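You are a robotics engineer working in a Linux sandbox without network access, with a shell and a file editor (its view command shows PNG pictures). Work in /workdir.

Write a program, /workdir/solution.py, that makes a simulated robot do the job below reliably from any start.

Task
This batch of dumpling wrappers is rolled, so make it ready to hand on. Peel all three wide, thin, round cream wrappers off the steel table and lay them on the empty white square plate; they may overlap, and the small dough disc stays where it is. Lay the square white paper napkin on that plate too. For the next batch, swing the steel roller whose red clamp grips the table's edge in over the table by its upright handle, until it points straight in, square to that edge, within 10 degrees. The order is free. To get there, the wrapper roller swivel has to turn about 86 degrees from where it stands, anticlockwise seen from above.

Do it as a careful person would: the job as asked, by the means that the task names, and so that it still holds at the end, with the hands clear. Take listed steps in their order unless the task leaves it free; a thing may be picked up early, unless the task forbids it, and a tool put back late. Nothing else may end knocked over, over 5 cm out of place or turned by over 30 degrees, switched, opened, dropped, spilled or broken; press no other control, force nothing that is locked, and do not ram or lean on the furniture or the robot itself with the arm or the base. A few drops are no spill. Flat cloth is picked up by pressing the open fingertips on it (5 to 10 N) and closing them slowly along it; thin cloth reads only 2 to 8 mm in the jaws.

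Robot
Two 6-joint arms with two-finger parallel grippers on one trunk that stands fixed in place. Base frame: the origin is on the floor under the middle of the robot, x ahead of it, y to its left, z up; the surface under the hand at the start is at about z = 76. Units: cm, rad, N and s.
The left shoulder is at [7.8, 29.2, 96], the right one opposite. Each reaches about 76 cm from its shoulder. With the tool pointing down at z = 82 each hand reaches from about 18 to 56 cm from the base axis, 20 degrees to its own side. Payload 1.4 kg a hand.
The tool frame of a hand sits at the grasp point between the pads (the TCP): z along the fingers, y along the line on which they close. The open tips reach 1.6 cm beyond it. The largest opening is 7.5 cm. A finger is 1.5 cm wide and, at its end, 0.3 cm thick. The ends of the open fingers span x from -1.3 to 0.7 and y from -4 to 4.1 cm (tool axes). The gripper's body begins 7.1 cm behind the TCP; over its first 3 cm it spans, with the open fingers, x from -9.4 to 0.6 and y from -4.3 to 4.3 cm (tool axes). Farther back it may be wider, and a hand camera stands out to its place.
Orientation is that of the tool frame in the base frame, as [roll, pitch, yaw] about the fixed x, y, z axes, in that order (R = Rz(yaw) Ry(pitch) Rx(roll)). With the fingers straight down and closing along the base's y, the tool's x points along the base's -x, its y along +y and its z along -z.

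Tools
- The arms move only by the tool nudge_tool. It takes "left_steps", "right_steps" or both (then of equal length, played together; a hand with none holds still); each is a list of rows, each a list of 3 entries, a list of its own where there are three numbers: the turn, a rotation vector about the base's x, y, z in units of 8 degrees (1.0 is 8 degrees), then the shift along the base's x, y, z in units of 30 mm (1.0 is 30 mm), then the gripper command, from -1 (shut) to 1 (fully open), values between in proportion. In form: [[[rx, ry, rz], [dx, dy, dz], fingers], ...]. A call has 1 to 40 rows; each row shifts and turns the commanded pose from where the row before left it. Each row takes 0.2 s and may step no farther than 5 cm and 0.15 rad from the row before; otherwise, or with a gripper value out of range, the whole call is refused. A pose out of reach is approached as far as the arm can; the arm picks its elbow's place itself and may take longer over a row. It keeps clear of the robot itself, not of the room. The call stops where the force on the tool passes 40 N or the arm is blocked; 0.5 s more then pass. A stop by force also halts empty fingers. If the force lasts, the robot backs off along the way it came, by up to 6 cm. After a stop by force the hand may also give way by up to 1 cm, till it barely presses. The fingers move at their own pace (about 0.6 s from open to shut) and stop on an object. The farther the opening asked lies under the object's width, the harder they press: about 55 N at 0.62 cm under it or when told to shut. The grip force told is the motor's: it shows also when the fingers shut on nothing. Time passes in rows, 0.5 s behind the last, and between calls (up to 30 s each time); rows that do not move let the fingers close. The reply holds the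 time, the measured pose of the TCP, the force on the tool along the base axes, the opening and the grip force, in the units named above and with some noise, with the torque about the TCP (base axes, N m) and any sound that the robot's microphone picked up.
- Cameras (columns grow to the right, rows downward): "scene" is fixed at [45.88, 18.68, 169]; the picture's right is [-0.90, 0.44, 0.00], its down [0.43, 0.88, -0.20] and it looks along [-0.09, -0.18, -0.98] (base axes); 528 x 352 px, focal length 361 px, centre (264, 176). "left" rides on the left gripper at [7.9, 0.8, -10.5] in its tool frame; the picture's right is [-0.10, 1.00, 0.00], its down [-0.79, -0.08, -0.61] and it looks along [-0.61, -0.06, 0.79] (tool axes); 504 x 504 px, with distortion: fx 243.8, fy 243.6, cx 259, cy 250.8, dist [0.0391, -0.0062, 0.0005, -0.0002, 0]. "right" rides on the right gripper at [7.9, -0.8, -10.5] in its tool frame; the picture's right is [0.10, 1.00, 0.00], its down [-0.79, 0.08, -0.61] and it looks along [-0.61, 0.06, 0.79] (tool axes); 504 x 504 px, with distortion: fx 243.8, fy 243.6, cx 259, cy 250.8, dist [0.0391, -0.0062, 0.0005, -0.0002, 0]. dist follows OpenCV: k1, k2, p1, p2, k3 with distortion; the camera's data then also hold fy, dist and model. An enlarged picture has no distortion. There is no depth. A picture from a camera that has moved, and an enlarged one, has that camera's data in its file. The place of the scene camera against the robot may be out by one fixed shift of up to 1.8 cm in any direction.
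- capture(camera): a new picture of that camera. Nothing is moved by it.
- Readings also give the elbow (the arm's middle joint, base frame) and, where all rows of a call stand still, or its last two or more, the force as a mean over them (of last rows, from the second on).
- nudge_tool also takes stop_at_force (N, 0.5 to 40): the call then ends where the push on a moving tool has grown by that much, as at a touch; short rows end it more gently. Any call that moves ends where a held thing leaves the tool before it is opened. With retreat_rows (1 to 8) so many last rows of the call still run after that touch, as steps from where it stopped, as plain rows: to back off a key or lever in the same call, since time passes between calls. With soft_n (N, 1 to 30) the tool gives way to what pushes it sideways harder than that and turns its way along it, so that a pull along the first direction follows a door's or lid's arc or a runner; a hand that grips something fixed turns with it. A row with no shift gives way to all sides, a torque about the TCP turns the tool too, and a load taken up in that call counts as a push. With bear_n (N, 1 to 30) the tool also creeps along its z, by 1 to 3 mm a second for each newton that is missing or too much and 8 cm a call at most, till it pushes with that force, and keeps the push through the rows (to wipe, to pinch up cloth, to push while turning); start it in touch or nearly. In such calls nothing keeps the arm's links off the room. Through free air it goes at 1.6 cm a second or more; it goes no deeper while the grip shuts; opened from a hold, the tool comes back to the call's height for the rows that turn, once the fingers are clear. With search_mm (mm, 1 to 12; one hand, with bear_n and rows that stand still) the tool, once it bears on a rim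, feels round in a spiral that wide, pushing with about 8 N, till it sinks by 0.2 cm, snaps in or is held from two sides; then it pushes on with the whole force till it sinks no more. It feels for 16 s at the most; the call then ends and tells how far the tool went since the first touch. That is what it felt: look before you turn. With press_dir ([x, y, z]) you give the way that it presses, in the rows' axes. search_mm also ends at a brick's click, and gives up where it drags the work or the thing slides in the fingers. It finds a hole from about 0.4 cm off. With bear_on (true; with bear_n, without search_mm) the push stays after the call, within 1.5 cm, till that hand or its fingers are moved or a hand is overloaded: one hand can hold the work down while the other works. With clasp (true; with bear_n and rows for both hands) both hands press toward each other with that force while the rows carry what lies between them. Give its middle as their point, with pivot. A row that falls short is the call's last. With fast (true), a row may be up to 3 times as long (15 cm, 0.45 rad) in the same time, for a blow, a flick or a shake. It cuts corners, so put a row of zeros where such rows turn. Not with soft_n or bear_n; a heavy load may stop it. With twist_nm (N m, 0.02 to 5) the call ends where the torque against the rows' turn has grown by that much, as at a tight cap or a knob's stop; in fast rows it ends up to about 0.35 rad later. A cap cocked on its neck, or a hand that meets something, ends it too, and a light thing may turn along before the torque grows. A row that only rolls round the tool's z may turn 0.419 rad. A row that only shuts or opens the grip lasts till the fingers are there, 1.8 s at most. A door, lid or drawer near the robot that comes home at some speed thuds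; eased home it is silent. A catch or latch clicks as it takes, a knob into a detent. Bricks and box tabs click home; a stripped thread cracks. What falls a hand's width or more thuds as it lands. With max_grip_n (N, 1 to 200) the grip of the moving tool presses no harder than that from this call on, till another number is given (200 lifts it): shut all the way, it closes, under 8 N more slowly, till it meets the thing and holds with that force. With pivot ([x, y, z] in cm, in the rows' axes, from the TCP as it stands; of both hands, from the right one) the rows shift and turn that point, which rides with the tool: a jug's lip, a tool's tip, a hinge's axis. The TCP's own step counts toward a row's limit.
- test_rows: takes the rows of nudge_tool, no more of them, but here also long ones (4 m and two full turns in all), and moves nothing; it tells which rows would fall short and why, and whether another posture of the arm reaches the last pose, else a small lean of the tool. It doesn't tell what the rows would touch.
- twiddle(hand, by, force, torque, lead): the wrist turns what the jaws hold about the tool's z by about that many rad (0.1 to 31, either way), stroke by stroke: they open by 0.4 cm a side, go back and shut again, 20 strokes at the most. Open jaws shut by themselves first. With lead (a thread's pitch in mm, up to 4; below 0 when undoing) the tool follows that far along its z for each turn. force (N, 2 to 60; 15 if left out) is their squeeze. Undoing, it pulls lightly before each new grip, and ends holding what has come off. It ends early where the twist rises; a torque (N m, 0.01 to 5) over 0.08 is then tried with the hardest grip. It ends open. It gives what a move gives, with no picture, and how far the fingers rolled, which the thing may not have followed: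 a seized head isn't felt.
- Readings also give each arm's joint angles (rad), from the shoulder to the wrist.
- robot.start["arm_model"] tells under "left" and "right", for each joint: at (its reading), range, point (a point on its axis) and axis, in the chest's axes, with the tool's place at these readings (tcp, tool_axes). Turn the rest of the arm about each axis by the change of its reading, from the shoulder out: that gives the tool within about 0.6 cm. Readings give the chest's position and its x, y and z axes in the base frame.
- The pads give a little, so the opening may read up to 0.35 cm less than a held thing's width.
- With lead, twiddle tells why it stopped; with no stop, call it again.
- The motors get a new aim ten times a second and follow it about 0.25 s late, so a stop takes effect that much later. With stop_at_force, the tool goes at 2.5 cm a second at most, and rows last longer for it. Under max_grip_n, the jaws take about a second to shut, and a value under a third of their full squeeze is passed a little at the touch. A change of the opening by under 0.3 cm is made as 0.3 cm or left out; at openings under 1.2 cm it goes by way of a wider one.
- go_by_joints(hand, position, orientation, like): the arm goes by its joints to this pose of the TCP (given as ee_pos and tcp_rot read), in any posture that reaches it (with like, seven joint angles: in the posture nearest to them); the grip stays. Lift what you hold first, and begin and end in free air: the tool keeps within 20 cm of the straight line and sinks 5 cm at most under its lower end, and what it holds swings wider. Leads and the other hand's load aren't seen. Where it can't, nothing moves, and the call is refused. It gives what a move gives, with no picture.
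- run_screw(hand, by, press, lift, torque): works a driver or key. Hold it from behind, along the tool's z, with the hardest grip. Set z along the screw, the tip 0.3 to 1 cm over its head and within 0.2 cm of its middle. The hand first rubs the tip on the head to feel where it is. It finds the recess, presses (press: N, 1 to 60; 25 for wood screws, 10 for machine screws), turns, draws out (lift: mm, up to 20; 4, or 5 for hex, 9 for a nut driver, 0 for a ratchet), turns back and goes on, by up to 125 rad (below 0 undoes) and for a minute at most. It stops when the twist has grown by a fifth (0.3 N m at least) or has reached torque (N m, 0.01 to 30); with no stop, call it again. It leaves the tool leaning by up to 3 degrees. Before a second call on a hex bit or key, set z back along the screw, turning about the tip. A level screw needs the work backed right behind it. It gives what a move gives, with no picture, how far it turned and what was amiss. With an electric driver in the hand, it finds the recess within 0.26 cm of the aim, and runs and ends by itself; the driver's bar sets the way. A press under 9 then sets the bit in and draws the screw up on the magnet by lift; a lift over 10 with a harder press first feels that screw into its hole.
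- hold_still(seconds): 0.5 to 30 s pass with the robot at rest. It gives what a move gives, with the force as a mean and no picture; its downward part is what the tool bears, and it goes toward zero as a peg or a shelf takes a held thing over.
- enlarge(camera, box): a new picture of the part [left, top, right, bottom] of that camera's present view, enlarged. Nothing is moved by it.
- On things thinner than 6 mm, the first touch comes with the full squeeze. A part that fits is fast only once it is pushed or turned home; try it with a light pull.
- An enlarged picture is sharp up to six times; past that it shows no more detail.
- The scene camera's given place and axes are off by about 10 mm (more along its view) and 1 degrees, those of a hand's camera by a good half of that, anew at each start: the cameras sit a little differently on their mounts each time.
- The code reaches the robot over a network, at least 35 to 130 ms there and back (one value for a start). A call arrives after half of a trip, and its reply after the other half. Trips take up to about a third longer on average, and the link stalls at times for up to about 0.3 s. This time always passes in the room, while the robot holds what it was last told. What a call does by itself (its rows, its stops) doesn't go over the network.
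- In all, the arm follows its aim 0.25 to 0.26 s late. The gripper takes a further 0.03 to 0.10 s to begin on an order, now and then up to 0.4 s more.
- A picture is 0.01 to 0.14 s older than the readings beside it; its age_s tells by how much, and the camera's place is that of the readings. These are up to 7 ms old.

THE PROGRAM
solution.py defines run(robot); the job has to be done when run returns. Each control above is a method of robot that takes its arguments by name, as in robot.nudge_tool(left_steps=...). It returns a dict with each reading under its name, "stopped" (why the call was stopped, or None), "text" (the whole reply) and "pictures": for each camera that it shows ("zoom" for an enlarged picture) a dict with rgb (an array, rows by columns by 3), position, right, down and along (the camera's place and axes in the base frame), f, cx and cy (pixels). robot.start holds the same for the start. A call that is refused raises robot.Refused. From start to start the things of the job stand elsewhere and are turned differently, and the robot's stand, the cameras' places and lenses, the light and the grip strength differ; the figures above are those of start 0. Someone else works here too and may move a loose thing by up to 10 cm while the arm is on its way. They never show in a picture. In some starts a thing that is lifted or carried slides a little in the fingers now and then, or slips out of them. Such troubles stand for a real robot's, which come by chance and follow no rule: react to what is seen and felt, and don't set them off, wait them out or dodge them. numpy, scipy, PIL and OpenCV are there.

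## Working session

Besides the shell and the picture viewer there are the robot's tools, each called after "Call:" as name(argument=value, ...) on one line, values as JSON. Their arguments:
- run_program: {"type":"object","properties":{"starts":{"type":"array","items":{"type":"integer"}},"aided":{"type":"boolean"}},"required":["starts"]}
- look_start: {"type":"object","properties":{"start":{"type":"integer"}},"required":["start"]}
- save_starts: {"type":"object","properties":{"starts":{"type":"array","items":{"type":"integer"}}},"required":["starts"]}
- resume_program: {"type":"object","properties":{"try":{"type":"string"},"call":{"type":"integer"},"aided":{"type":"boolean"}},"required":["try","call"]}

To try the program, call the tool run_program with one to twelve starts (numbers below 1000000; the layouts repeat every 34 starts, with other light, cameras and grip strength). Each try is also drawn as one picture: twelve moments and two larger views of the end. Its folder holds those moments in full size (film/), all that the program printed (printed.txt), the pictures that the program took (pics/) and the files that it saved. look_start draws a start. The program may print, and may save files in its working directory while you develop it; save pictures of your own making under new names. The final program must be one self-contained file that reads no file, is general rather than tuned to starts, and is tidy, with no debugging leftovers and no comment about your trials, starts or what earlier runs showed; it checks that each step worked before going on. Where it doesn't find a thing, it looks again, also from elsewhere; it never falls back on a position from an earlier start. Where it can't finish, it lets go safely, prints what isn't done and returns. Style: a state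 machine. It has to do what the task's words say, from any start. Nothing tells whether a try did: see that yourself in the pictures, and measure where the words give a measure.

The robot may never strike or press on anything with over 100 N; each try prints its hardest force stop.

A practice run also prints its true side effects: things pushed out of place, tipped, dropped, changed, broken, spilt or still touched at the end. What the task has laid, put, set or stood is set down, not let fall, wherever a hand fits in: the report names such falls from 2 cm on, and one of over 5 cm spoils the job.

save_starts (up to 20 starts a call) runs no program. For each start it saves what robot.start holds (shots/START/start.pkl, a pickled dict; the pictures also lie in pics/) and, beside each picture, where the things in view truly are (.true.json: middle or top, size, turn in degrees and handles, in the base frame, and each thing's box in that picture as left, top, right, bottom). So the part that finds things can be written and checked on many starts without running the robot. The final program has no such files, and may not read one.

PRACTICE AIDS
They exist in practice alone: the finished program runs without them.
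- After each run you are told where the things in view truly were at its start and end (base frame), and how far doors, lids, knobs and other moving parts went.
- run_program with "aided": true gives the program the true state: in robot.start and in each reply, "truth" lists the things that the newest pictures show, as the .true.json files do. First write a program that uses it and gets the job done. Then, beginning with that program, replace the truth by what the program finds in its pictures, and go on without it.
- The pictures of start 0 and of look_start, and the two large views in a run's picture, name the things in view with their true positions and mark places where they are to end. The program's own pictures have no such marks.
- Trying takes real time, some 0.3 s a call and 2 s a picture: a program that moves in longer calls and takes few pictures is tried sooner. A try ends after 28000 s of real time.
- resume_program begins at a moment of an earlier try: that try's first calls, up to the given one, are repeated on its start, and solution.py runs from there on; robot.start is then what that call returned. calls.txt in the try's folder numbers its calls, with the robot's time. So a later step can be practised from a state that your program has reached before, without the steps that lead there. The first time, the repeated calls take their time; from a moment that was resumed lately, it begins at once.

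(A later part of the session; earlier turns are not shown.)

```bash
cd /workdir; cat dev/p_job.py dev/rec.py
```

```text
# ---------------------------------------------------------------- the job

@dataclass(frozen=True)
class Grip:
    """A way to pinch up a sheet."""
    short: float    # how far short of its middle the fingertips come down
    opening: float
    press: float
    carry: float    # the height at which it then hangs clear of the plate's rim


# A wrapper is pinched across its middle, so that the opening fingers spread it again; the napkin
# near its edge, so that it can be drawn out flat. Later tries take the later grips.
GRIPS = {WRAPPER: [Grip(0, 5.5, 8, TABLE + 6.5), Grip(0, 4.5, 10, TABLE + 7), Grip(1.5, 3, 7, TABLE + 8.5)],
         NAPKIN: [Grip(3.5, 3, 7, TABLE + 12), Grip(2.5, 4.5, 9, TABLE + 11), Grip(1, 6, 8, TABLE + 9)]}
RUMPLED_GRIPS = [Grip(0, 6.5, 7, TABLE + 9), Grip(1.5, 7.5, 8, TABLE + 10), Grip(-1.5, 7.5, 8, TABLE + 10)]
WANTED = {WRAPPER: 3, NAPKIN: 1}

# Poses of a survey: heading to the arm's own side (degrees), span, height over the table, tilt (degrees).
SURVEY = [(-35, 27, 25, 6), (0, 24, 25, 2), (35, 26, 27, 10), (68, 27, 25, 4),
          (55, 42, 24, 20), (22, 43, 27, 26), (-5, 44, 24, 20), (-30, 44, 26, 28)]


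@dataclass(eq=False)
class Sheet:
    """A wrapper or the napkin, not yet on the plate."""
    shape: Shape
    centre: np.ndarray
    flat: bool = True
    misses: int = 0

    @property
    def grip(self):
        grips = GRIPS[self.shape] if self.flat else RUMPLED_GRIPS
        return grips[self.misses % len(grips)]


class Job:
    """The state machine: each state is a method that returns the next one."""

    def __init__(self, robot):
        self.robot = robot
        self.arms = [Arm(robot, "left"), Arm(robot, "right")]
        self.count = Counter()    # of the tries that are limited
        self.first_plan = None    # the table as it was found
        self.edge = self.plate = None
        self.loose, self.laid = [], Counter()
        self.sheet = self.grasp = self.release = None
        self.holding = None       # the sheet or "handle"
        self.cream = 0.0          # how much wrapper showed on the plate at the last look, cm²
        self.roller = self.handle = self.arc = None
        self.roller_done = False

    def run(self):
        state = self.survey
        while state:
            try:
                state = state()
            except Blocked as trouble:
                print(f"Stopped in {state.__name__}: {trouble}")
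                state = self.recover if self.may("stop", 25) else self.finish if self.may("finish", 3) else None
        self.report()

    def may(self, what, limit):
        """Counts one more try at something, and tells whether it is still within its limit."""
        self.count[what] += 1
        return self.count[what] <= limit

    def use(self, arm):
        for other in self.arms:
            if other is not arm:
                other.park()
        self.arm = arm

    def view(self):
        return View(self.robot.capture(camera=self.arm.side)["pictures"][self.arm.side], self.arm)

    def view_from(self, pose):
        self.arm.fly(pose)
        return self.view()

    def on_table(self, plan):
        """The mask of places on the table, beside the plate, that an arm might reach."""
        near = np.any([plan.within(arm.shoulder, 76) for arm in self.arms], 0)
        inside = self.edge.depth(plan.points) > 1 if self.edge else True
        return near & inside & (~self.plate.covers(plan.points) if self.plate else True)

    # ------------------------------------------------------------ overview

    def survey(self):
        """Looks over the whole table with both hands, each time from other places."""
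        rounds, views = self.count["survey"], []
        self.count["survey"] += 1
        for arm in self.arms[::-1]:
            self.use(arm)
            arm.rise(CLEAR)
            for heading, span, height, tilt in SURVEY:
                heading += (0, 14, -7, 7)[rounds % 4]
                pose = arm.out(arm.outward * heading * DEG, span + 2 * (rounds % 3), TABLE + height, tilt * DEG)
                views.append(self.view_from(arm.nearest(pose)))
        if rounds == 0:
            calibrate(self.arms, views)
        plan, rims = (Plan(views, (42, 0), np.array([48, 100]), z) for z in (WRAPPER.z, PLATE.z))
        self.edge = self.edge or find_edge(plan)
        if self.edge and self.roller is None:
            self.roller = find_roller(views, self.edge)
        self.plate = None
        self.plate = next(iter(rims.find(PLATE, self.on_table(rims))), None)
        self.loose = [Sheet(shape, each.centre) for shape in WANTED
                      for each in plan.find(shape, self.on_table(plan))[:WANTED[shape] - self.laid[shape]]]
        self.first_plan = self.first_plan or plan
        return self.choose

    def choose(self):
        """Takes up what comes next: the wrappers from far to near, the napkin, the roller."""
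        for shape, wanted in WANTED.items():
            if self.laid[shape] >= wanted or self.count[shape] >= 10 * wanted:
                continue
            plans = [(sheet, *found) for sheet in self.loose
                     if sheet.shape is shape and self.plate and (found := self.plan_grasp(sheet))]
            if plans:
                self.sheet, arm, self.grasp = max(plans, key=lambda plan: plan[1].span_to(plan[0].centre))
                self.count[shape] += 1
                self.use(arm)
                return self.look
            if self.may(("search", shape), 3):
                return self.survey
        if not self.roller_done:
            if self.roller is not None and self.may("handle", 8):
                return self.find_handle
            if self.roller is None and self.may("search for the roller", 2):
                return self.survey
        return self.finish

    # ------------------------------------------------------------ sheets

    def plan_grasp(self, sheet):
        """The arm that takes this sheet to the plate most easily, and its pose for the pinch; or None."""
        options = []
        for arm in self.arms:
            down = arm.leaning(self.plate_pose(arm, 0, 0), 43 * DEG)
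            for shorter in (0, 1, 2) if down else ():
                pose = arm.over(sheet.centre, TOUCH).back(min(sheet.grip.short + shorter, sheet.shape.half - 1))
                if pose := arm.leaning(pose):
                    pose = pose.back(np.sin(pose.tilt))
                    strain = max(pose.tilt, down.tilt) / DEG
                    cost = strain + 5 * max(strain - 42, 0) + 4 * shorter + 10 * (arm is not self.arm)
                    options.append((cost, arm, pose))
        return min(options, key=lambda option: option[0])[1:] if options else None

    def plate_pose(self, arm, ahead, left):
        """The upright pose with the fingertips on the plate's floor, so far from its middle."""
        heading, span = arm.heading_to(self.plate.centre), max(arm.span_to(self.plate.centre), 23.5)
        return arm.over(arm.shoulder + ahead_and_left((span + ahead, left), heading), TOUCH + PLATE_FLOOR)

    def look(self):
        """Finds the sheet anew from just over it, since it may have been moved."""
        arm, sheet, grasp = self.arm, self.sheet, self.grasp
        steps = [(0, 11), (0, 5)] if sheet.shape is WRAPPER else [(-8, 14), (8, 14), (0, 9)]
        views = []
        for left, height in steps:
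            pose = grasp.moved(ahead_and_left((0, left), grasp.heading) + height * UP)
            views.append(self.view_from(arm.drawn_in(pose)))
            if sheet.shape is NAPKIN and len(views) < len(steps):
                continue
            plan = Plan(views[-1:] if sheet.shape is WRAPPER else views, sheet.centre, 22, sheet.shape.z)
            found = self.spot(plan, sheet)
            if found is None:
                self.loose.remove(sheet)
                return self.choose
            moved = apart(found.centre, sheet.centre) > 1.5 or found.flat != sheet.flat
            sheet.centre, sheet.flat = found.centre, found.flat
            if moved:
                return self.choose
        planned = self.plan_grasp(sheet)
        if planned is None or planned[0] is not arm:
            return self.choose
        self.grasp = planned[1]
        return self.pinch

    def spot(self, plan, sheet):
        """The sheet as the plan shows it near its last known place, flat or rumpled; or None."""
        where = self.on_table(plan) & plan.within(sheet.centre, 14)
        for other in self.loose:
            if other is not sheet and other.shape is sheet.shape:
                where &= ~plan.within(other.centre, 2.5)
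        found = [Sheet(sheet.shape, each.centre) for each in plan.find(sheet.shape, where)]
        return min(found, key=lambda each: apart(each.centre, sheet.centre), default=None)

    def pinch(self):
        """Presses the open fingertips on the sheet, closes them along it and peels it up."""
        arm, sheet, grasp, grip = self.arm, self.sheet, self.grasp, self.sheet.grip
        arm.follow([grasp.moved(2.5 * UP)], grip.opening, step=1.5, dwell=2)
        arm.follow([grasp], step=0.6)
        arm.follow([grasp], step=0.5, press=grip.press, dwell=1)
        if sheet.flat and grip.opening > 4:
            grasp = arm.find_level(grasp, grip.press)
        arm.ease_fingers(1.5)
        arm.shut(200)
        self.holding = sheet if arm.width > HELD else None
        arm.follow([grasp], step=0.8)
        arm.rise(grip.carry, step=1.0)
        if self.holding and arm.width > HELD:
            return self.carry
        self.holding = None
        sheet.misses += 1
        arm.ease_fingers(MAX_OPENING, 2)
        return self.choose

    def carry(self):
        """Brings the sheet, low over the table, to the plate and makes sure of where the plate stands."""
        arm, height = self.arm, self.sheet.grip.carry
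        for extra in (0, 8):
            down = arm.leaning(self.plate_pose(arm, 0, 0)) or self.plate_pose(arm, 0, 0)
            arm.travel(arm.drawn_in(down.back(4).at(height + extra)), step=2)
            if arm.width <= HELD:
                return self.recover
            before = self.plate.centre
            if self.refind_plate([self.view()]):
                moved = apart(before, self.plate.centre) > 3
                return self.carry if moved and self.may("follow the plate", 10) else self.lay
        return self.put_back

    def refind_plate(self, views):
        plan = Plan(views, self.plate.centre, 27, PLATE.z)
        found = plan.find(PLATE, plan.within(self.plate.centre, 15))
        self.plate = max(found, key=lambda each: each.edge * each.seen, default=self.plate)
        return bool(found)

    def lay(self):
        """Lays the sheet on the plate, the wrappers in a row like shingles."""
        arm, sheet = self.arm, self.sheet
        ahead, left = (2.5 * (self.laid[WRAPPER] - 1), 0) if sheet.shape is WRAPPER else (0, 2)
        pose = self.plate_pose(arm, ahead - max(sheet.grip.short, 0), left)
        self.set_down(arm.leaning(pose, 43 * DEG) or arm.drawn_in(pose))
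        return self.check

    def put_back(self):
        """Returns the sheet to the table, for the plate is not to be seen."""
        self.set_down(self.grasp)
        self.plate = None
        return self.choose

    def set_down(self, pose):
        """Lowers the held sheet to where `pose` touches, lets go of it there and lifts the hand off."""
        arm, grip = self.arm, self.sheet.grip
        if grip.short > 1:
            start = arm.drawn_in(pose.back(-5).at(grip.carry))
            arm.travel(start, step=2)
            pose = pose.moved(1.2 * UP)
            arm.follow([start.at(pose.point[2] + 0.7 * (grip.carry - pose.point[2])), pose], step=0.6, dwell=1)
        else:
            arm.travel(arm.drawn_in(pose.at(grip.carry)), step=2)
            arm.follow([pose], step=0.6)
            arm.follow([pose], step=0.5, press=3, dwell=1)
        self.holding, self.release = None, pose.point
        arm.ease_fingers(grip.opening)
        arm.follow([pose], step=0.8)
        arm.rise(pose.point[2] + 6, step=1.0)

    def check(self):
        """Looks whether the sheet that has left the hand lies on the plate."""
        arm, sheet = self.arm, self.sheet
        over = arm.leaning(self.plate_pose(arm, 0, 0)) or self.plate_pose(arm, 0, 0)
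        view = self.view_from(arm.drawn_in(over.at(TABLE + 17)))
        self.refind_plate([view])
        plan = Plan([view], self.plate.centre, 22, TABLE + PLATE_FLOOR)
        before, self.cream = self.cream, plan.cream_on_plate(self.plate).sum() / plan.scale ** 2
        self.loose.remove(sheet)
        if (self.cream > before + 5) if sheet.shape is WRAPPER else (self.cream < before - 10):
            self.laid[sheet.shape] += 1
        return self.choose

    # ------------------------------------------------------------ roller

    def plan_arc(self, arm, handle):
        """The poses in which this arm would lead the handle round till the roller points in; or None."""
        pivot = self.edge.pivot
        now, radius = bearing(handle - pivot), apart(handle, pivot)
        turn = wrapped(self.edge.inward + 1 * DEG - now)
        headings = now + np.linspace(0, turn, int(abs(turn) / (3 * DEG)) + 2)
        for aside, tilt in itertools.product((0, 15, -15, 30, -30), (40, 45, 50, 55)):
            arc = [Pose(at_height(pivot + radius * unit(heading), HANDLE_GRIP), heading + aside * DEG, tilt * DEG)
                   for heading in headings]
            if all(arm.reaches(pose.moved(1.5 * unit(arm.heading_to(pose.point)))) and arm.reaches(pose)
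                   for pose in arc[-1:] + arc[::4]):
                return arc
        return None

    def find_handle(self):
        """Looks at the handle from over the roller, and decides whether the roller has to be swung."""
        handle = self.edge.handle(self.roller)
        middle = handle + self.edge.handle(self.edge.inward)
        arms = sorted(self.arms, key=lambda arm: arm.span_to(middle / 2))
        arm = next((arm for arm in arms if self.plan_arc(arm, handle)), None)
        if arm is None:
            return self.finish
        self.use(arm)
        arm.rise(CLEAR)
        views = []
        for steps in ((-8, 0), (-12, 5), (-4, -5)):
            pose = Pose(at_height(handle + ahead_and_left(steps, self.roller), TABLE + 23), self.roller, 15 * DEG)
            views.append(self.view_from(arm.nearest(pose)))
            if (found := find_handle(views[-1], self.edge, self.roller)) is not None:
                self.roller = bearing(found - self.edge.pivot)
                self.roller_done = abs(wrapped(self.roller - self.edge.inward)) < 5 * DEG
                self.arc = None if self.roller_done else self.plan_arc(arm, found)
                return self.grip_handle if self.arc else self.choose
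        self.roller = None
        return self.choose

    def grip_handle(self):
        arm, pose = self.arm, self.arc[0]
        arm.travel(arm.drawn_in(pose.back(7).moved(10 * UP)), MAX_OPENING)
        arm.follow([pose.back(6).moved(3 * UP)], step=1.5)
        self.holding = "handle"
        arm.follow([pose.back(3).moved(1.5 * UP), pose], step=1.0, dwell=1)
        arm.shut(25)
        return self.swing if 1.5 < arm.width < 4.5 else self.leave_handle

    def swing(self):
        self.arm.follow(self.arc[1:], step=0.8, dwell=2)
        return self.leave_handle

    def leave_handle(self):
        arm = self.arm
        pose = replace(arm.pose, roll=0.0)
        self.roller = bearing(pose.point - self.edge.pivot)
        arm.ease_fingers(MAX_OPENING, 1)
        arm.follow([arm.drawn_in(pose.back(3 * share).moved(2 * share * UP)) for share in (1, 2)], step=1.0)
        self.holding = None
        arm.rise(CLEAR)
        return self.choose

    # ------------------------------------------------------------ trouble and end

    def recover(self):
        """Goes on from a move that was cut short."""
        arm = self.arm
        if self.holding == "handle":
            return self.leave_handle
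        if self.holding and arm.width > HELD:
            arm.rise(self.sheet.grip.carry)
            return self.carry if self.may("carry on", 6) else self.put_back
        if self.holding:
            self.holding, self.release = None, arm.pose.point
            arm.rise(TABLE + 10)
            return self.check
        arm.rise(CLEAR)
        return self.choose

    def finish(self):
        """Lets go of whatever is held, and takes both hands away."""
        if self.holding == "handle":
            self.leave_handle()
        elif self.holding:
            self.set_down(self.grasp)
        for arm in self.arms:
            arm.park()

    def report(self):
        missing = [f"{wanted - self.laid[shape]} {shape.name}(s) not seen on the plate"
                   for shape, wanted in WANTED.items() if self.laid[shape] < wanted]
        if not self.roller_done:
            missing.append("the roller not seen to point straight in")
        print("Not done: " + "; ".join(missing) + "." if missing else "Done.")


def run(robot):
    Job(robot).run()


import pickle as _pk, time as _tm, functools as _ft
np.set_printoptions(precision=2,suppress=True,linewidth=200)
_OUT=['out.txt']
def say(*a): print(*a,file=open(_OUT[0],'a'))
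class Recorder:
    def __init__(s,robot):
        s.r=robot; s.start=robot.start; s.Refused=robot.Refused; s.tag=''; s.n=0
        _pk.dump({k:v for k,v in robot.start.items() if k!='pictures'},open('start.pkl','wb'))
    def __getattr__(s,name):
        def call(**k):
            r=getattr(s.r,name)(**k); s.n+=1
            e=dict(call=name,tag=s.tag,args={a:b for a,b in k.items() if 'steps' not in a},rows=len(k.get('left_steps',k.get('right_steps',[]))),side='left' if 'left_steps' in k else 'right',r={a:b for a,b in r.items() if a not in('pictures',)},
                   pics={c:{a:b for a,b in p.items() if a!='rgb'} for c,p in r.get('pictures',{}).items()})
            with open('log.pkl','ab') as f: _pk.dump(e,f)
            return r
        return call
def _wrap(name):
    f=getattr(Job,name)
    @_ft.wraps(f)
    def g(self):
        self.robot.tag=name; n=self.robot.n
        try: nxt=f(self)
        except Blocked as e: say('%s #%d BLOCKED %s'%(name,n,e),self.arm.pose.point,'w',self.arm.width); raise
        a=self.arm; x=''
        if name=='survey': x='loose %s plate %s roller %s err %s'%([(s.shape.name[0],s.centre[:2].round(1).tolist()) for s in self.loose],self.plate and self.plate.centre[:2],self.roller and round(self.roller/DEG,1),[(b.errors.joints/DEG).round(1) for b in self.arms])
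        if name=='look': x='%s %s flat %s tilt %.0f'%(self.sheet.shape.name,self.sheet.centre[:2],self.sheet.flat,self.grasp.tilt/DEG)
        if name=='pinch': x='w %.2f level %.2f'%(a.width,a.level_roll/DEG)
        if name=='carry': x='w %.2f plate %s e%.2f s%.2f'%(a.width,self.plate.centre[:2],self.plate.edge,self.plate.seen)
        if name=='check': x='cream %.0f laid %s'%(self.cream,list(self.laid.values()))
        if name in('find_handle','leave_handle'): x='roller %s'%(self.roller and round((self.roller-self.edge.inward)/DEG,1))
        if name=='grip_handle': x='w %.2f off %s tilt %.0f'%(a.width,a.pose.point-self.arc[0].point,self.arc[0].tilt/DEG)
        if name not in('choose',) or nxt.__name__=='survey': say('%s #%d t%.0f %s -> %s %s'%(name,n,a.reading['t'],a.side[0],nxt and nxt.__name__,x))
        return nxt
    setattr(Job,name,g)
for _n in 'survey choose look pinch carry lay put_back check find_handle grip_handle swing leave_handle recover finish search inspect'.split():
    if hasattr(Job,_n): _wrap(_n)
_follow=Arm.follow
def _f(self,poses,opening=None,step=2.5,dwell=0,press=0.0):
    _follow(self,poses,opening,step,dwell,press); g=poses[-1]; p=self.pose
    if g.point[2]<81 and dwell and (step!=2.5): say('     at z%.1f press %g err'%(g.point[2],press),turn_matrix(g.heading*UP).T@(p.point-g.point),'tilt %.1f roll %.1f Fz %.1f'%((p.tilt-g.tilt)/DEG,(p.roll-g.roll)/DEG,self.read('force')[2]))
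    elif g.point[2]<81 and dwell: say('        cmd %.1f roll %.2f M %.2f'%(g.roll/DEG,p.roll/DEG,self.read('moment')@unit(g.heading)))
Arm.follow=_f
def run(robot):
    Job(Recorder(robot)).run()
```

```bash
cd /workdir; cat dev/p_view.py dev/p_map.py
```

```text
# ---------------------------------------------------------------- cameras

def smooth(image, sigma):
    return cv2.GaussianBlur(image, (0, 0), sigma)


class View:
    """A picture, and where its camera truly stood."""
    # What the hand hides of its camera's picture.
    OPEN_HAND = [(0, 504), (0, 350), (170, 205), (205, 205), (208, 330), (305, 330), (305, 203), (345, 203),
                 (504, 350), (504, 504)]
    FULL_HAND = [(0, 504), (90, 380), (215, 230), (215, 140), (300, 140), (300, 230), (425, 380), (504, 504)]

    def __init__(self, picture, arm):
        self.arm, self.angles = arm, arm.angles
        self.rgb = smooth(np.asarray(picture["rgb"], np.float32), 0.7)
        self.lens = np.array([[picture["f"], 0, picture["cx"]],
                              [0, picture.get("fy", picture["f"]), picture["cy"]], [0, 0, 1]])
        self.distortion = np.array(picture.get("dist", np.zeros(5)), float)
        self.free = np.zeros(self.rgb.shape[:2], np.uint8)
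        self.free[3:-3, 3:-3] = 1
        cv2.fillPoly(self.free, [np.array(self.OPEN_HAND if arm.width > 4 else self.FULL_HAND)], 0)
        point, tool, _ = arm.chain.forward(self.angles)
        axes = Rotation.from_matrix(np.array([picture["right"], picture["down"], picture["along"]]).T)
        self.mount = tool.T @ (picture["position"] - point), tool.T @ axes.as_matrix()
        self.position, self.axes = self.stand(arm.errors)

    def seat(self, errors):
        """The camera's place and axes in the tool frame."""
        place, axes = self.mount
        return place + axes @ errors.camera_shift, axes @ turn_matrix(errors.camera_turn)

    def stand(self, errors):
        """The camera's place and axes in the base frame."""
        point, tool = self.arm.true_tool(self.angles, errors)
        place, axes = self.seat(errors)
        return point + tool @ place, tool @ axes

    def pixels(self, points):
        local = (np.asarray(points, float) - self.position) @ self.axes
        depth = np.maximum(local[..., 2], 1.0)
        x, y = local[..., 0] / depth, local[..., 1] / depth
        k1, k2, p1, p2, k3 = self.distortion
        r2 = x * x + y * y
        gain = 1 + r2 * (k1 + r2 * (k2 + r2 * k3))
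        bent = np.stack([x * gain + 2 * p1 * x * y + p2 * (r2 + 2 * x * x),
                         y * gain + p1 * (r2 + 2 * y * y) + 2 * p2 * x * y], -1)
        in_front = (local[..., 2] > 1) & (r2 < 2.6)
        return np.where(in_front[..., None], bent * np.diag(self.lens)[:2] + self.lens[:2, 2], -99.0)

    def rays(self, pixels):
        """Unit vectors in the camera's own axes."""
        flat = cv2.undistortPoints(np.asarray(pixels, float).reshape(-1, 1, 2), self.lens, self.distortion)[:, 0]
        rays = np.c_[flat, np.ones(len(flat))]
        return rays / np.linalg.norm(rays, axis=1)[:, None]

    def sample(self, points):
        """The colours at an array of points, and how many pixels a cm there has; none where unseen."""
        u, v = np.moveaxis(self.pixels(points).astype(np.float32), -1, 0)
        colours = cv2.remap(self.rgb, u, v, cv2.INTER_CUBIC, borderMode=cv2.BORDER_REPLICATE)
        toward = self.position - points
        detail = self.lens[0, 0] * toward[..., 2] / (toward ** 2).sum(-1)
        return np.clip(colours, 0, 255), detail * cv2.remap(self.free, u, v, cv2.INTER_NEAREST)


def landing(position, rays, z):
    """Where rays from a position meet a level plane."""
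    return position + rays * ((z - position[2]) / np.minimum(rays[..., 2:], -0.05))


def tones(rgb):
    """Brightness, yellowness and greenness, on a scale that exposure only shifts."""
    r, g, b = np.moveaxis(np.log(rgb + 25), -1, 0)
    return np.stack([(r + g + b) / 3, (r + g) / 2 - b, g - (r + b) / 2], -1)


class Grid:
    """A part of a level plane, seen from above, with `scale` cells to the cm."""

    def __init__(self, centre, half, z, scale):
        self.origin, self.z, self.scale = np.array(centre[:2], float) - half, z, scale
        x, y = np.meshgrid(*(np.arange(low, 2 * middle - low, 1 / scale)
                             for low, middle in zip(self.origin, centre)), indexing="ij")
        self.points = np.stack([x, y, np.full_like(x, z)], -1)

    def read(self, layer, points):
        cells = (np.asarray(points)[..., :2] - self.origin) * self.scale
        return ndimage.map_coordinates(layer, [cells[..., 0], cells[..., 1]], order=1)


# ---------------------------------------------------------------- calibration

def table_marks(view):
    """Spots of the table's pattern: their places and their descriptors."""
    height = view.position[2] - TABLE
    grid = Grid(view.position + 0.6 * height * unit(bearing(view.axes[:, 2])), min(36, 1.2 * height), TABLE, 6)
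    colours, detail = view.sample(grid.points)
    bright = tones(colours)[..., 0]
    pattern = smooth(bright, 1.0) - smooth(bright, 9)
    pattern /= np.sqrt(smooth(pattern ** 2, 12)) + 0.012
    image = np.clip(128 + 45 * pattern, 0, 255).astype(np.uint8)
    mask = cv2.erode((detail > 2.5).astype(np.uint8), np.ones((13, 13)))
    sift = cv2.SIFT_create(1200, contrastThreshold=0.02)
    spots = {spot.pt: cv2.KeyPoint(*spot.pt, max(spot.size, 5), 0) for spot in sift.detect(image, mask)}
    if len(spots) < 10:
        return None
    spots, descriptors = sift.compute(image, list(spots.values()))
    places = grid.origin + np.array([spot.pt[::-1] for spot in spots]) / grid.scale
    return np.c_[places, np.full(len(places), TABLE)], descriptors


def common_marks(first, second):
    """The places of the spots that two views share, in each of them."""
    (places, ours), (other_places, theirs) = first, second
    unlike = cdist(ours, theirs)
    unlike[cdist(places, other_places) > 10] = 1e4
    partner, ranked = unlike.argmin(1), np.sort(unlike, 1)
    sure = ranked[:, 0] < np.minimum(0.8 * ranked[:, 1], 300)
    sure &= unlike.argmin(0)[partner] == np.arange(len(partner))
    if sure.sum() < 8:
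        return None
    here, there = places[sure], other_places[partner[sure]]
    plane, agree = cv2.findHomography(here[:, :2].copy(), there[:, :2].copy(), cv2.RANSAC, 0.3)
    if plane is None or agree.sum() < 8:
        return None
    chosen = np.flatnonzero(agree)
    chosen = chosen[::len(chosen) // 40 + 1]
    return here[chosen], there[chosen]


def fingertip_pixels(views):
    """The tips of the open fingers, which alone stay dark through all views; None if unclear."""
    bright = np.sort([view.rgb.mean(-1) for view in views], 0)[-2]
    tips = []
    for left in (160, 295):
        patch = bright[195:265, left:left + 55]
        level = (np.percentile(patch[:12], 10) + np.percentile(patch[-25:], 5)) / 2
        labels, _ = ndimage.label(patch < level)
        finger = np.bincount(labels[-1], minlength=2)[1:].argmax() + 1
        rows, columns = np.nonzero(labels == finger)
        if len(rows) < 150 or rows.min() < 3:
            return None
        tips.append([left + columns[rows <= rows.min() + 1].mean(), 195 + rows.min()])
    return np.array(tips)


class Link:
    """Spots of the table's or the floor's pattern that two views both show."""

    def __init__(self, views, places):
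        self.ends = [(view, view.rays(view.pixels(each))) for view, each in zip(views, places)]
        stands = {view: (view.position, view.axes) for view in views}
        self.z = min((TABLE + 0.05, 0.0), key=lambda z: np.std(self.offsets(stands, z)) + 0.02 * (z == 0))

    def offsets(self, stands, z):
        """By what angles the rays of each view miss the spots as the other view places them."""
        out = []
        for (source, rays), (target, seen) in (self.ends, self.ends[::-1]):
            points = landing(stands[source][0], rays @ stands[source][1].T, z)
            expected = (points - stands[target][0]) @ stands[target][1]
            out.append(expected / np.linalg.norm(expected, axis=1)[:, None] - seen)
        return np.ravel(out)

    def misfit(self, stands, tolerance):
        """The offsets, weighted so that a false link has little say."""
        offsets = self.offsets(stands, self.z)
        excess = np.mean(offsets ** 2) / tolerance ** 2 + 1e-9
        return offsets * np.sqrt(np.log1p(excess) / excess * 24 / len(offsets)) / 0.005


def calibrate(arms, views):
    """Finds the errors of arms and cameras under which all views agree with each other."""
    marks = {view: found for view in views if (found := table_marks(view))}
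    links = [Link(pair, places) for pair in itertools.combinations(marks, 2)
             if (places := common_marks(marks[pair[0]], marks[pair[1]]))]
    tips = {}
    for arm in arms:
        own = [view for view in views if view.arm is arm]
        if len(own) > 3 and (pixels := fingertip_pixels(own)) is not None:
            tips[arm] = own[0], own[0].rays(pixels)
    spread = np.tile(Errors.SPREAD, len(arms))

    def misfit(values, tolerance):
        errors = dict(zip(arms, map(Errors, np.split(values, len(arms)))))
        stands = {view: view.stand(errors[view.arm]) for view in marks}
        out = [values / spread] + [link.misfit(stands, tolerance) for link in links]
        for arm, (view, seen) in tips.items():
            place, axes = view.seat(errors[arm])
            expected = (FINGERTIPS - place) @ axes
            out.append((expected / np.linalg.norm(expected, axis=1)[:, None] - seen).ravel() / 0.004)
        for arm in arms:
            out.append((arm.true_tool(arm.chain.rest, errors[arm])[0] - arm.chain.tcp) / 0.5)
        return np.concatenate(out)

    values = np.concatenate([arm.errors.values for arm in arms])
    for tolerance in (0.01, 0.003):
        values = least_squares(misfit, values, x_scale=spread, max_nfev=12, ftol=1e-3, args=(tolerance,)).x
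    for arm, each in zip(arms, np.split(values, len(arms))):
        arm.errors = Errors(each)
    for view in views:
        view.position, view.axes = view.stand(view.arm.errors)


# ---------------------------------------------------------------- finding things

@dataclass(frozen=True)
class Shape:
    """A level superellipse: 2 is the squareness of a circle."""
    name: str
    half: float
    squareness: float
    z: float
    slack: float  # how far a real outline may stray from it

    def outline(self, turn, count):
        angles = np.arange(count) * 2 * np.pi / count
        sides = np.abs([np.cos(angles), np.sin(angles)]) ** self.squareness
        radii = self.half / sides.sum(0) ** (1 / self.squareness)
        return np.c_[np.cos(angles + turn), np.sin(angles + turn)] * radii[:, None]


WRAPPER = Shape("wrapper", 4.08, 2, TABLE + 0.1, 0.5)
NAPKIN = Shape("napkin", 4.85, 14, TABLE + 0.1, 0.6)
PLATE = Shape("plate", 9.4, 3.2, TABLE + 2, 0.7)
CAP = Shape("top of the handle", 1.25, 2, HANDLE_TOP, 0.2)


@dataclass
class Sighting:
    shape: Shape
    centre: np.ndarray
    turn: float
    seen: float     # the share of the outline that is in view
    edge: float     # how clear the outline is on the whole,
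    weakest: float  # and in its worst stretch
    rough: float    # how much pattern lies inside
    yellow: float   # by how much it is yellower than its surroundings

    @property
    def score(self):
        return self.edge / 2 + self.weakest - 3 * self.rough

    @property
    def convincing(self):
        if self.shape is WRAPPER:
            return self.edge > 0.75 and self.yellow > 0.025 and self.seen > 0.7
        if self.shape is NAPKIN:
            return self.score > 0.03 and self.yellow < 0.025 and self.seen > 0.7
        return self.edge > 0.62 and self.yellow < 0.025

    def covers(self, points, margin=0.0):
        """Whether points lie within the outline, grown by `margin`."""
        local = (np.asarray(points)[..., :2] - self.centre[:2]) @ turn_matrix(self.turn * UP)[:2, :2]
        return (np.abs(local / (self.shape.half + margin)) ** self.shape.squareness).sum(-1) < 1


def normals(outline):
    """The outward unit normals of a closed anticlockwise line, as complex numbers."""
    tangent = np.roll(outline, -1, 0) - np.roll(outline, 1, 0)
    normal = tangent[:, 1] - 1j * tangent[:, 0]
    return normal / np.abs(normal)


class Plan(Grid):
    """Views laid over each other on a level plane.

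    `edges` is complex: its size (up to 1) tells how clear an edge is, and its phase is twice the
    direction across it, since the shiny steel is lighter than a thing in one view and darker in the next.
    """

    def __init__(self, views, centre, half, z, scale=4):
        super().__init__(centre, half, z, scale)
        self.weight = np.full(self.points.shape[:2], 1e-9)
        self.edges, self.contrast = np.zeros_like(self.weight, complex), np.zeros_like(self.weight)
        self.tones = np.zeros_like(self.points)
        for view in views:
            self.add(view)
        self.edges /= self.weight
        self.contrast /= self.weight
        self.tones /= self.weight[..., None]
        self.seen = self.weight > 0.1

    def add(self, view):
        colours, detail = view.sample(self.points)
        exposed = (detail > 1.6) & (colours.min(-1) < 250)
        if exposed.sum() < 50:
            return
        shades = tones(colours)
        along_x, along_y = np.gradient(smooth(shades, 1.2), 1 / self.scale, axis=(0, 1))
        slopes = along_x + 1j * along_y
        grain = np.maximum(np.percentile(np.abs(slopes[exposed]), 30, axis=0), [0.01, 0.004, 0.004])
        slopes *= [1, 1, 0.7] / grain
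        power = (np.abs(slopes) ** 2).sum(-1)
        trust = np.minimum(detail, 8) ** 2 * (detail > 1.6) * np.where(exposed, 1, 0.1)
        self.edges += trust * (slopes ** 2).sum(-1) / (power + 14)
        self.contrast += trust * np.sqrt(power)
        self.tones += trust[..., None] * shades
        self.weight += trust

    def within(self, centre, radius):
        return np.linalg.norm(self.points[..., :2] - centre[:2], axis=-1) < radius

    def match(self, outline):
        """For each cell, how well `outline` about it runs along edges."""
        reach = int(np.abs(outline).max() * self.scale) + 4
        kernel = np.zeros((2 * reach + 1,) * 2, complex)
        cells = np.round(outline * self.scale).astype(int) + reach
        np.add.at(kernel, tuple(cells.T), np.conj(normals(outline) ** 2) / len(outline))
        kernel = ndimage.gaussian_filter(kernel, 0.2 * self.scale)
        return signal.fftconvolve(self.edges, kernel[::-1, ::-1], "same").real

    def trace(self, outline, slack):
        """The smooth closed line within `slack` of `outline` that best follows edges, and their clearness."""
        normal, count = normals(outline), len(outline)
        offsets = np.arange(-slack, slack + 0.01, 0.1)
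        points = outline[:, None] + np.c_[normal.real, normal.imag][:, None] * offsets[:, None]
        clear = (self.read(self.edges, points) * np.conj(normal ** 2)[:, None]).real
        gain = clear * (1 + 0.1 * np.log1p(self.read(self.contrast, points))) - 0.1 * offsets ** 2
        bending = 6 * (offsets[:, None] - offsets) ** 2
        total, choices = np.zeros(len(offsets)), []
        for step in range(2 * count):
            choices.append((total - bending).argmax(1))
            total = (total - bending).max(1) + gain[step % count]
        path, choice = np.zeros(count, int), total.argmax()
        for step in range(2 * count - 1, count // 2 - 1, -1):
            path[step % count] = choice
            choice = choices[step][choice]
        return points[np.arange(count), path], clear[np.arange(count), path]

    def examine(self, shape, centre, turn):
        """What is to be seen of a shape at about this place; None if it is mostly out of view."""
        model = shape.outline(turn, 72)
        line, clear = self.trace(centre[:2] + model, shape.slack)
        seen = self.read(self.seen * 1.0, line) > 0.99
        inside = centre[:2] + model * np.linspace(0.1, 0.8, 8)[:, None, None]
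        inside = inside[self.read(self.seen * 1.0, inside) > 0.99]
        if seen.mean() < 0.4 or len(inside) == 0:
            return None
        normal = np.c_[normals(model).real, normals(model).imag]
        weights = np.sqrt(np.clip(clear, 0.02, None) * seen)
        rows = np.c_[normal, (normal * model).sum(1)] * weights[:, None]
        offsets = ((line - centre[:2] - model) * normal).sum(1) * weights
        shift = np.linalg.lstsq(np.vstack([rows, np.diag([0.2, 0.2, 3])]), np.r_[offsets, 0, 0, 0], rcond=None)[0][:2]
        edge = clear[seen].mean()
        stretches = ndimage.uniform_filter1d(np.where(seen, clear, edge), 14, mode="wrap")
        inner, outer = (self.read(self.tones[..., 1], line + side * normal) for side in (-0.7, 0.7))
        return Sighting(shape, at_height(centre[:2] + shift, self.z), turn, seen.mean(), edge, stretches.min(),
                        np.abs(self.read(self.edges, inside)).mean(), np.median((inner - outer)[seen]))

    def find(self, shape, where):
        """The convincing sightings of a shape with their middles in the mask `where`, the best first."""
        turns = [0.0] if shape.squareness == 2 else np.arange(0, 90, 6) * DEG
        matches = np.array([self.match(shape.outline(turn, 240)) for turn in turns])
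        best = matches.max(0)
        peaks = (best == ndimage.maximum_filter(best, int(shape.half * self.scale))) & (best > 0.05) & where
        cells = np.argwhere(peaks)[np.argsort(-best[peaks])[:50]]
        sightings = [self.examine(shape, self.points[i, j], turns[matches[:, i, j].argmax()]) for i, j in cells]
        kept = []
        for each in sorted((each for each in sightings if each and each.convincing), key=lambda each: -each.score):
            if all(apart(each.centre, other.centre) > shape.half for other in kept):
                kept.append(each)
        return kept

    def patches(self, mask, least):
        """The middles of the parts of a mask that have at least `least` cm², the largest first."""
        labels, count = ndimage.label(ndimage.binary_opening(mask, iterations=2))
        areas = np.bincount(labels.ravel(), minlength=count + 1)[1:] / self.scale ** 2
        return [self.points[labels == index + 1].mean(0) for index in np.argsort(-areas) if areas[index] >= least]

    def cream_on_table(self, plate):
        """Where wrapper dough lies beside the plate, in whatever shape."""
        yellow = smooth(self.tones[..., 1], 1.0)
        table = ndimage.binary_erosion(self.seen, iterations=3) & ~plate.covers(self.points, 1.5)
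        steel = table
        for _ in range(3):
            ground = smooth(yellow * steel, 4 * self.scale) / (smooth(steel * 1.0, 4 * self.scale) + 1e-6)
            steel = table & (yellow < ground + 0.015)
        return table & (yellow > ground + 0.035)

    def cream_on_plate(self, plate):
        """Where wrapper dough lies on the plate."""
        yellow = smooth(self.tones[..., 1], 1.0)
        dish = ndimage.binary_erosion(self.seen, iterations=3) & plate.covers(self.points, -1.0)
        return dish & (yellow > np.percentile(yellow[dish], 15) + 0.06) if dish.any() else dish
```

Call:
run_program(starts=[1000])

```text
start 1000: the program ran to its end; ended at 340 s after 175 calls; force stops 0; side effects: none; picture: runs/014_start1000/film.png
truly, at the start (base frame, cm): finished dumpling wrapper middle [59.0, 26.0, 76.1], its own corners [[56.2, 28.9, 76.1], [56.2, 23.3, 76.1], [61.9, 23.0, 76.1], [61.8, 28.7, 76.1]], 100% lying open; plate of wrappers middle [44.3, 7.7, 77.0], turned -75.0 degrees; finished dumpling wrapper middle [47.0, 26.0, 76.1], its own corners [[44.1, 28.9, 76.1], [44.2, 23.2, 76.1], [50.0, 23.0, 76.1], [49.9, 28.9, 76.1]], 100% lying open; finished dumpling wrapper middle [65.0, 14.0, 76.1], its own corners [[62.2, 17.0, 76.1], [61.9, 11.1, 76.1], [68.1, 11.5, 76.1], [68.0, 16.8, 76.1]], 100% lying open; paper napkin middle [65.0, -3.0, 76.1], its own corners [[58.9, 0.5, 76.0], [60.9, -8.7, 76.0], [70.5, -6.9, 76.0], [68.7, 2.4, 76.1]], 100% lying open; wrapper roller swivel middle [37.6, -17.1, 78.1], turned to 0.0 degrees (shut 0.0, open 360.0); wrapper roller middle [39.0, -30.6, 78.0], turned to 0.0 degrees (shut 0.0, open 360.0); wrapper roller handle middle [40.8, -43.0, 81.7], turned to -0.0 degrees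 (shut 0.0, open 30.0); dough disc middle [45.0, -9.0, 76.5]; dough piece middle [70.2, -22.9, 77.2]; dough piece middle [71.5, -20.3, 77.3]; dough piece middle [75.8, -21.7, 77.1]; dough piece middle [74.9, -16.8, 77.2]; dough piece middle [77.2, -27.4, 77.2]; dough piece middle [77.9, -23.8, 77.1]; dough piece middle [78.2, -14.8, 77.3]
truly, at the end (base frame, cm): finished dumpling wrapper middle [42.9, 4.4, 77.4], its own corners [[43.2, 7.6, 77.0], [39.9, 5.0, 78.3], [42.3, 1.8, 77.1], [45.6, 2.5, 76.9]], 68% lying open; plate of wrappers middle [44.3, 7.7, 77.0], turned -75.0 degrees; finished dumpling wrapper middle [46.1, 4.9, 77.4], its own corners [[44.6, 7.8, 77.0], [43.5, 4.8, 77.5], [47.7, 1.2, 77.4], [48.4, 6.1, 76.9]], 68% lying open; finished dumpling wrapper middle [39.6, 6.5, 77.3], its own corners [[41.5, 9.7, 76.9], [36.3, 8.9, 77.6], [39.2, 4.0, 77.1], [42.7, 4.0, 76.9]], 92% lying open; paper napkin middle [42.1, 8.1, 78.1], its own corners [[36.4, 6.2, 78.8], [40.3, 2.8, 79.2], [48.2, 7.7, 79.2], [41.9, 14.2, 77.2]], 81% lying open; wrapper roller swivel middle [37.6, -17.1, 78.1], turned to 0.0 degrees (shut 0.0, open 360.0); wrapper roller handle middle [40.8, -43.0, 81.7], turned to -0.0 degrees (shut 0.0, open 30.0); wrapper roller middle [39.0, -30.6, 78.0], turned to 0.0 degrees (shut 0.0, open 360.0)
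truly, parts that move: wrapper roller swivel turns from 0 (shut) to 360 (open) degrees: 0 at the start, 0 to 0 on the way, 0 at the end; wrapper roller turns from 0 (shut) to 360 (open) degrees: 0 at the start, 0 to 0 on the way, 0 at the end; wrapper roller handle turns from 0 (shut) to 30 (open) degrees: -0 at the start, -0 to -0 on the way, -0 at the end
Stopped in pinch: stopped in row 4 (left hand): the held thing left the tool; the commanded pose is now the measured one
Not done: the roller not seen to point straight in.
```

```bash
cd /workdir; cat dev/p_roller.py dev/data.py dev/common.py
```

```text
@dataclass
class Edge:
    """The table's near edge: the point of it that the roller's clamp grips, and the heading straight in."""
    point: np.ndarray
    inward: float

    @property
    def pivot(self):
        return at_height(self.point + ahead_and_left(PIVOT, self.inward), TABLE + 2)

    def depth(self, points):
        """How far in from the edge points lie."""
        return (np.asarray(points)[..., :2] - self.point[:2]) @ unit(self.inward)[:2]

    def handle(self, heading):
        """Where the roller's handle is gripped when the roller points along `heading`."""
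        return at_height(self.pivot + ROLLER_LENGTH * unit(heading), HANDLE_GRIP)


def best_strip(plan, point, headings, asides, along, across):
    """Of the strips that run past `point`, the one with the clearest edges along it.

    Gives that clearness, the strip's heading and its point beside `point`.
    """
    forward = np.exp(1j * headings)[:, None, None, None]
    spots = complex(*point[:2]) + forward * (along[:, None] + 1j * (asides[:, None, None] + across))
    edges = plan.read(plan.edges, np.stack([spots.real, spots.imag], -1))
    clearness = (edges * np.conj((1j * forward) ** 2)).real.mean((2, 3))
    i, j = np.unravel_index(clearness.argmax(), clearness.shape)
    return clearness[i, j], headings[i], point + asides[j] * unit(headings[i] + np.pi / 2)


def find_edge(plan):
    """The table's edge, as the long straight line under a red patch; or None."""
    red = plan.tones[..., 1] / 2 - plan.tones[..., 2]
    red = smooth(np.where(plan.weight > 10, red - np.median(red[plan.seen]), 0), 0.8 * plan.scale)
    for _ in range(3):
        if red.max() < 0.08:
            break
        around = plan.within(plan.points[np.unravel_index(red.argmax(), red.shape)], 5)
        clamp = plan.points[around & (red > 0.6 * red.max())].mean(0)
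        clearness, heading, point = best_strip(plan, clamp, np.arange(0, 180, 0.4) * DEG, np.arange(-3, 3, 0.2),
                                               np.arange(-40.0, 41), np.zeros(1))
        if clearness > 0.35:
            inward = heading + np.pi / 2
            return Edge(point, wrapped(inward if point @ unit(inward) > 0 else inward + np.pi))
        red[around] = 0
    return None


def find_roller(views, edge):
    """The roller's rough heading, from the strip of long edges that runs out from its swivel; or None."""
    plan = Plan(views, edge.pivot, 28, edge.pivot[2])
    clearness, heading, _ = best_strip(plan, edge.pivot, edge.inward + np.arange(-95, 95) * DEG, np.zeros(1),
                                       np.arange(6.0, 24), np.arange(-1.8, 1.9, 0.3))
    return heading if clearness > 0.35 else None


def find_handle(view, edge, heading):
    """The handle's middle near `heading`, from its top: a pale ring round a dark hole; or None."""
    plan = Plan([view], edge.handle(heading), 9, CAP.z, 10)
    bright = smooth(plan.tones[..., 0], 1.2)
    ring = np.min([plan.read(bright, plan.points + 0.8 * unit(angle)) for angle in np.arange(0, 360, 30) * DEG], 0)
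    rim = ndimage.maximum_filter(plan.match(CAP.outline(0, 120)), 3)
    on_arc = plan.within(edge.pivot, ROLLER_LENGTH + 3.5) & ~plan.within(edge.pivot, ROLLER_LENGTH - 2.5)
    score = np.clip(10 * (ring - bright), 0, 1) * rim * on_arc * plan.seen
    if score.max() < 0.15:
        return None
    top = plan.points[np.unravel_index(score.argmax(), score.shape)]
    return at_height(top - ahead_and_left(CAP_PLACE, bearing(top - edge.pivot)), HANDLE_GRIP)
import pickle,glob,cv2,numpy as np,os
from common import *
def parts(*names):
    return ''.join(open('/workdir/dev/'+n+'.py').read() for n in names)
SETS={0:'011_start0',**{s:f'012_start{s}' for s in (36,77,20,23,24,52,61,21,65,121)}}
def entries(run):
    d='/workdir/runs/'+SETS.get(run,str(run)); start=pickle.load(open(d+'/start.pkl','rb')); out=[]
    pngs=sorted((f for f in glob.glob(d+'/pics/*.png') if not os.path.basename(f).startswith('000_')),key=lambda f:int(os.path.basename(f).split('_')[0]))
    with open(d+'/log.pkl','rb') as f:
        while True:
            try: out.append(pickle.load(f))
            except EOFError: break
    last=start; k=0; pics=[]
    for e in out:
        if e['pics']:
            (cam,p),=e['pics'].items(); assert cam in pngs[k],(cam,pngs[k]); p=dict(p,rgb=cv2.imread(pngs[k])[...,::-1].copy())
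            pics.append(dict(cam=cam,pic=p,r=last,tag=e['tag'],file=pngs[k],truth=e['r'].get('truth'))); k+=1
        elif 'left_ee_pos' in e['r']: last=e['r']
    return start,pics,out
class Rob:
    def __init__(s,start): s.start=start
def survey(s,G):
    st,P,_=entries(s); arms={a:G['Arm'](Rob(st),a) for a in('left','right')}; cal=pickle.load(open('/workdir/dev/calib.pkl','rb'))[s]; V={}
    for k,a in arms.items(): a.errors=G['Errors'](cal[k])
    for p in P:
        if p['cam'] in arms: a=arms[p['cam']]; a.reading=p['r']; V.setdefault(p['tag'],[]).append(G['View'](p['pic'],a))
    return arms,V,truth(s%34)
def untone(T):
    L,Y,Gr=np.moveaxis(T,-1,0); b=L-2*Y/3; g=L+2*Gr/3; r=3*L-b-g
    return np.clip(np.exp(np.stack([b,g,r],-1))-25,0,255).astype(np.uint8)
import pickle, json, numpy as np, cv2
def load(s): return pickle.load(open(f'/workdir/shots/{s}/start.pkl','rb'))
def truth(s):
    out=[];seen=set()
    for c in ('scene','left','right'):
        for t in json.load(open(f'/workdir/shots/{s}/pics/000_{c}.true.json'))['things']:
            k=(t['name'],tuple(t['centre']))
            if k not in seen: seen.add(k); out.append(t)
    return out
def save(name,rgb): cv2.imwrite(name,cv2.cvtColor(np.ascontiguousarray(rgb),cv2.COLOR_RGB2BGR))
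```

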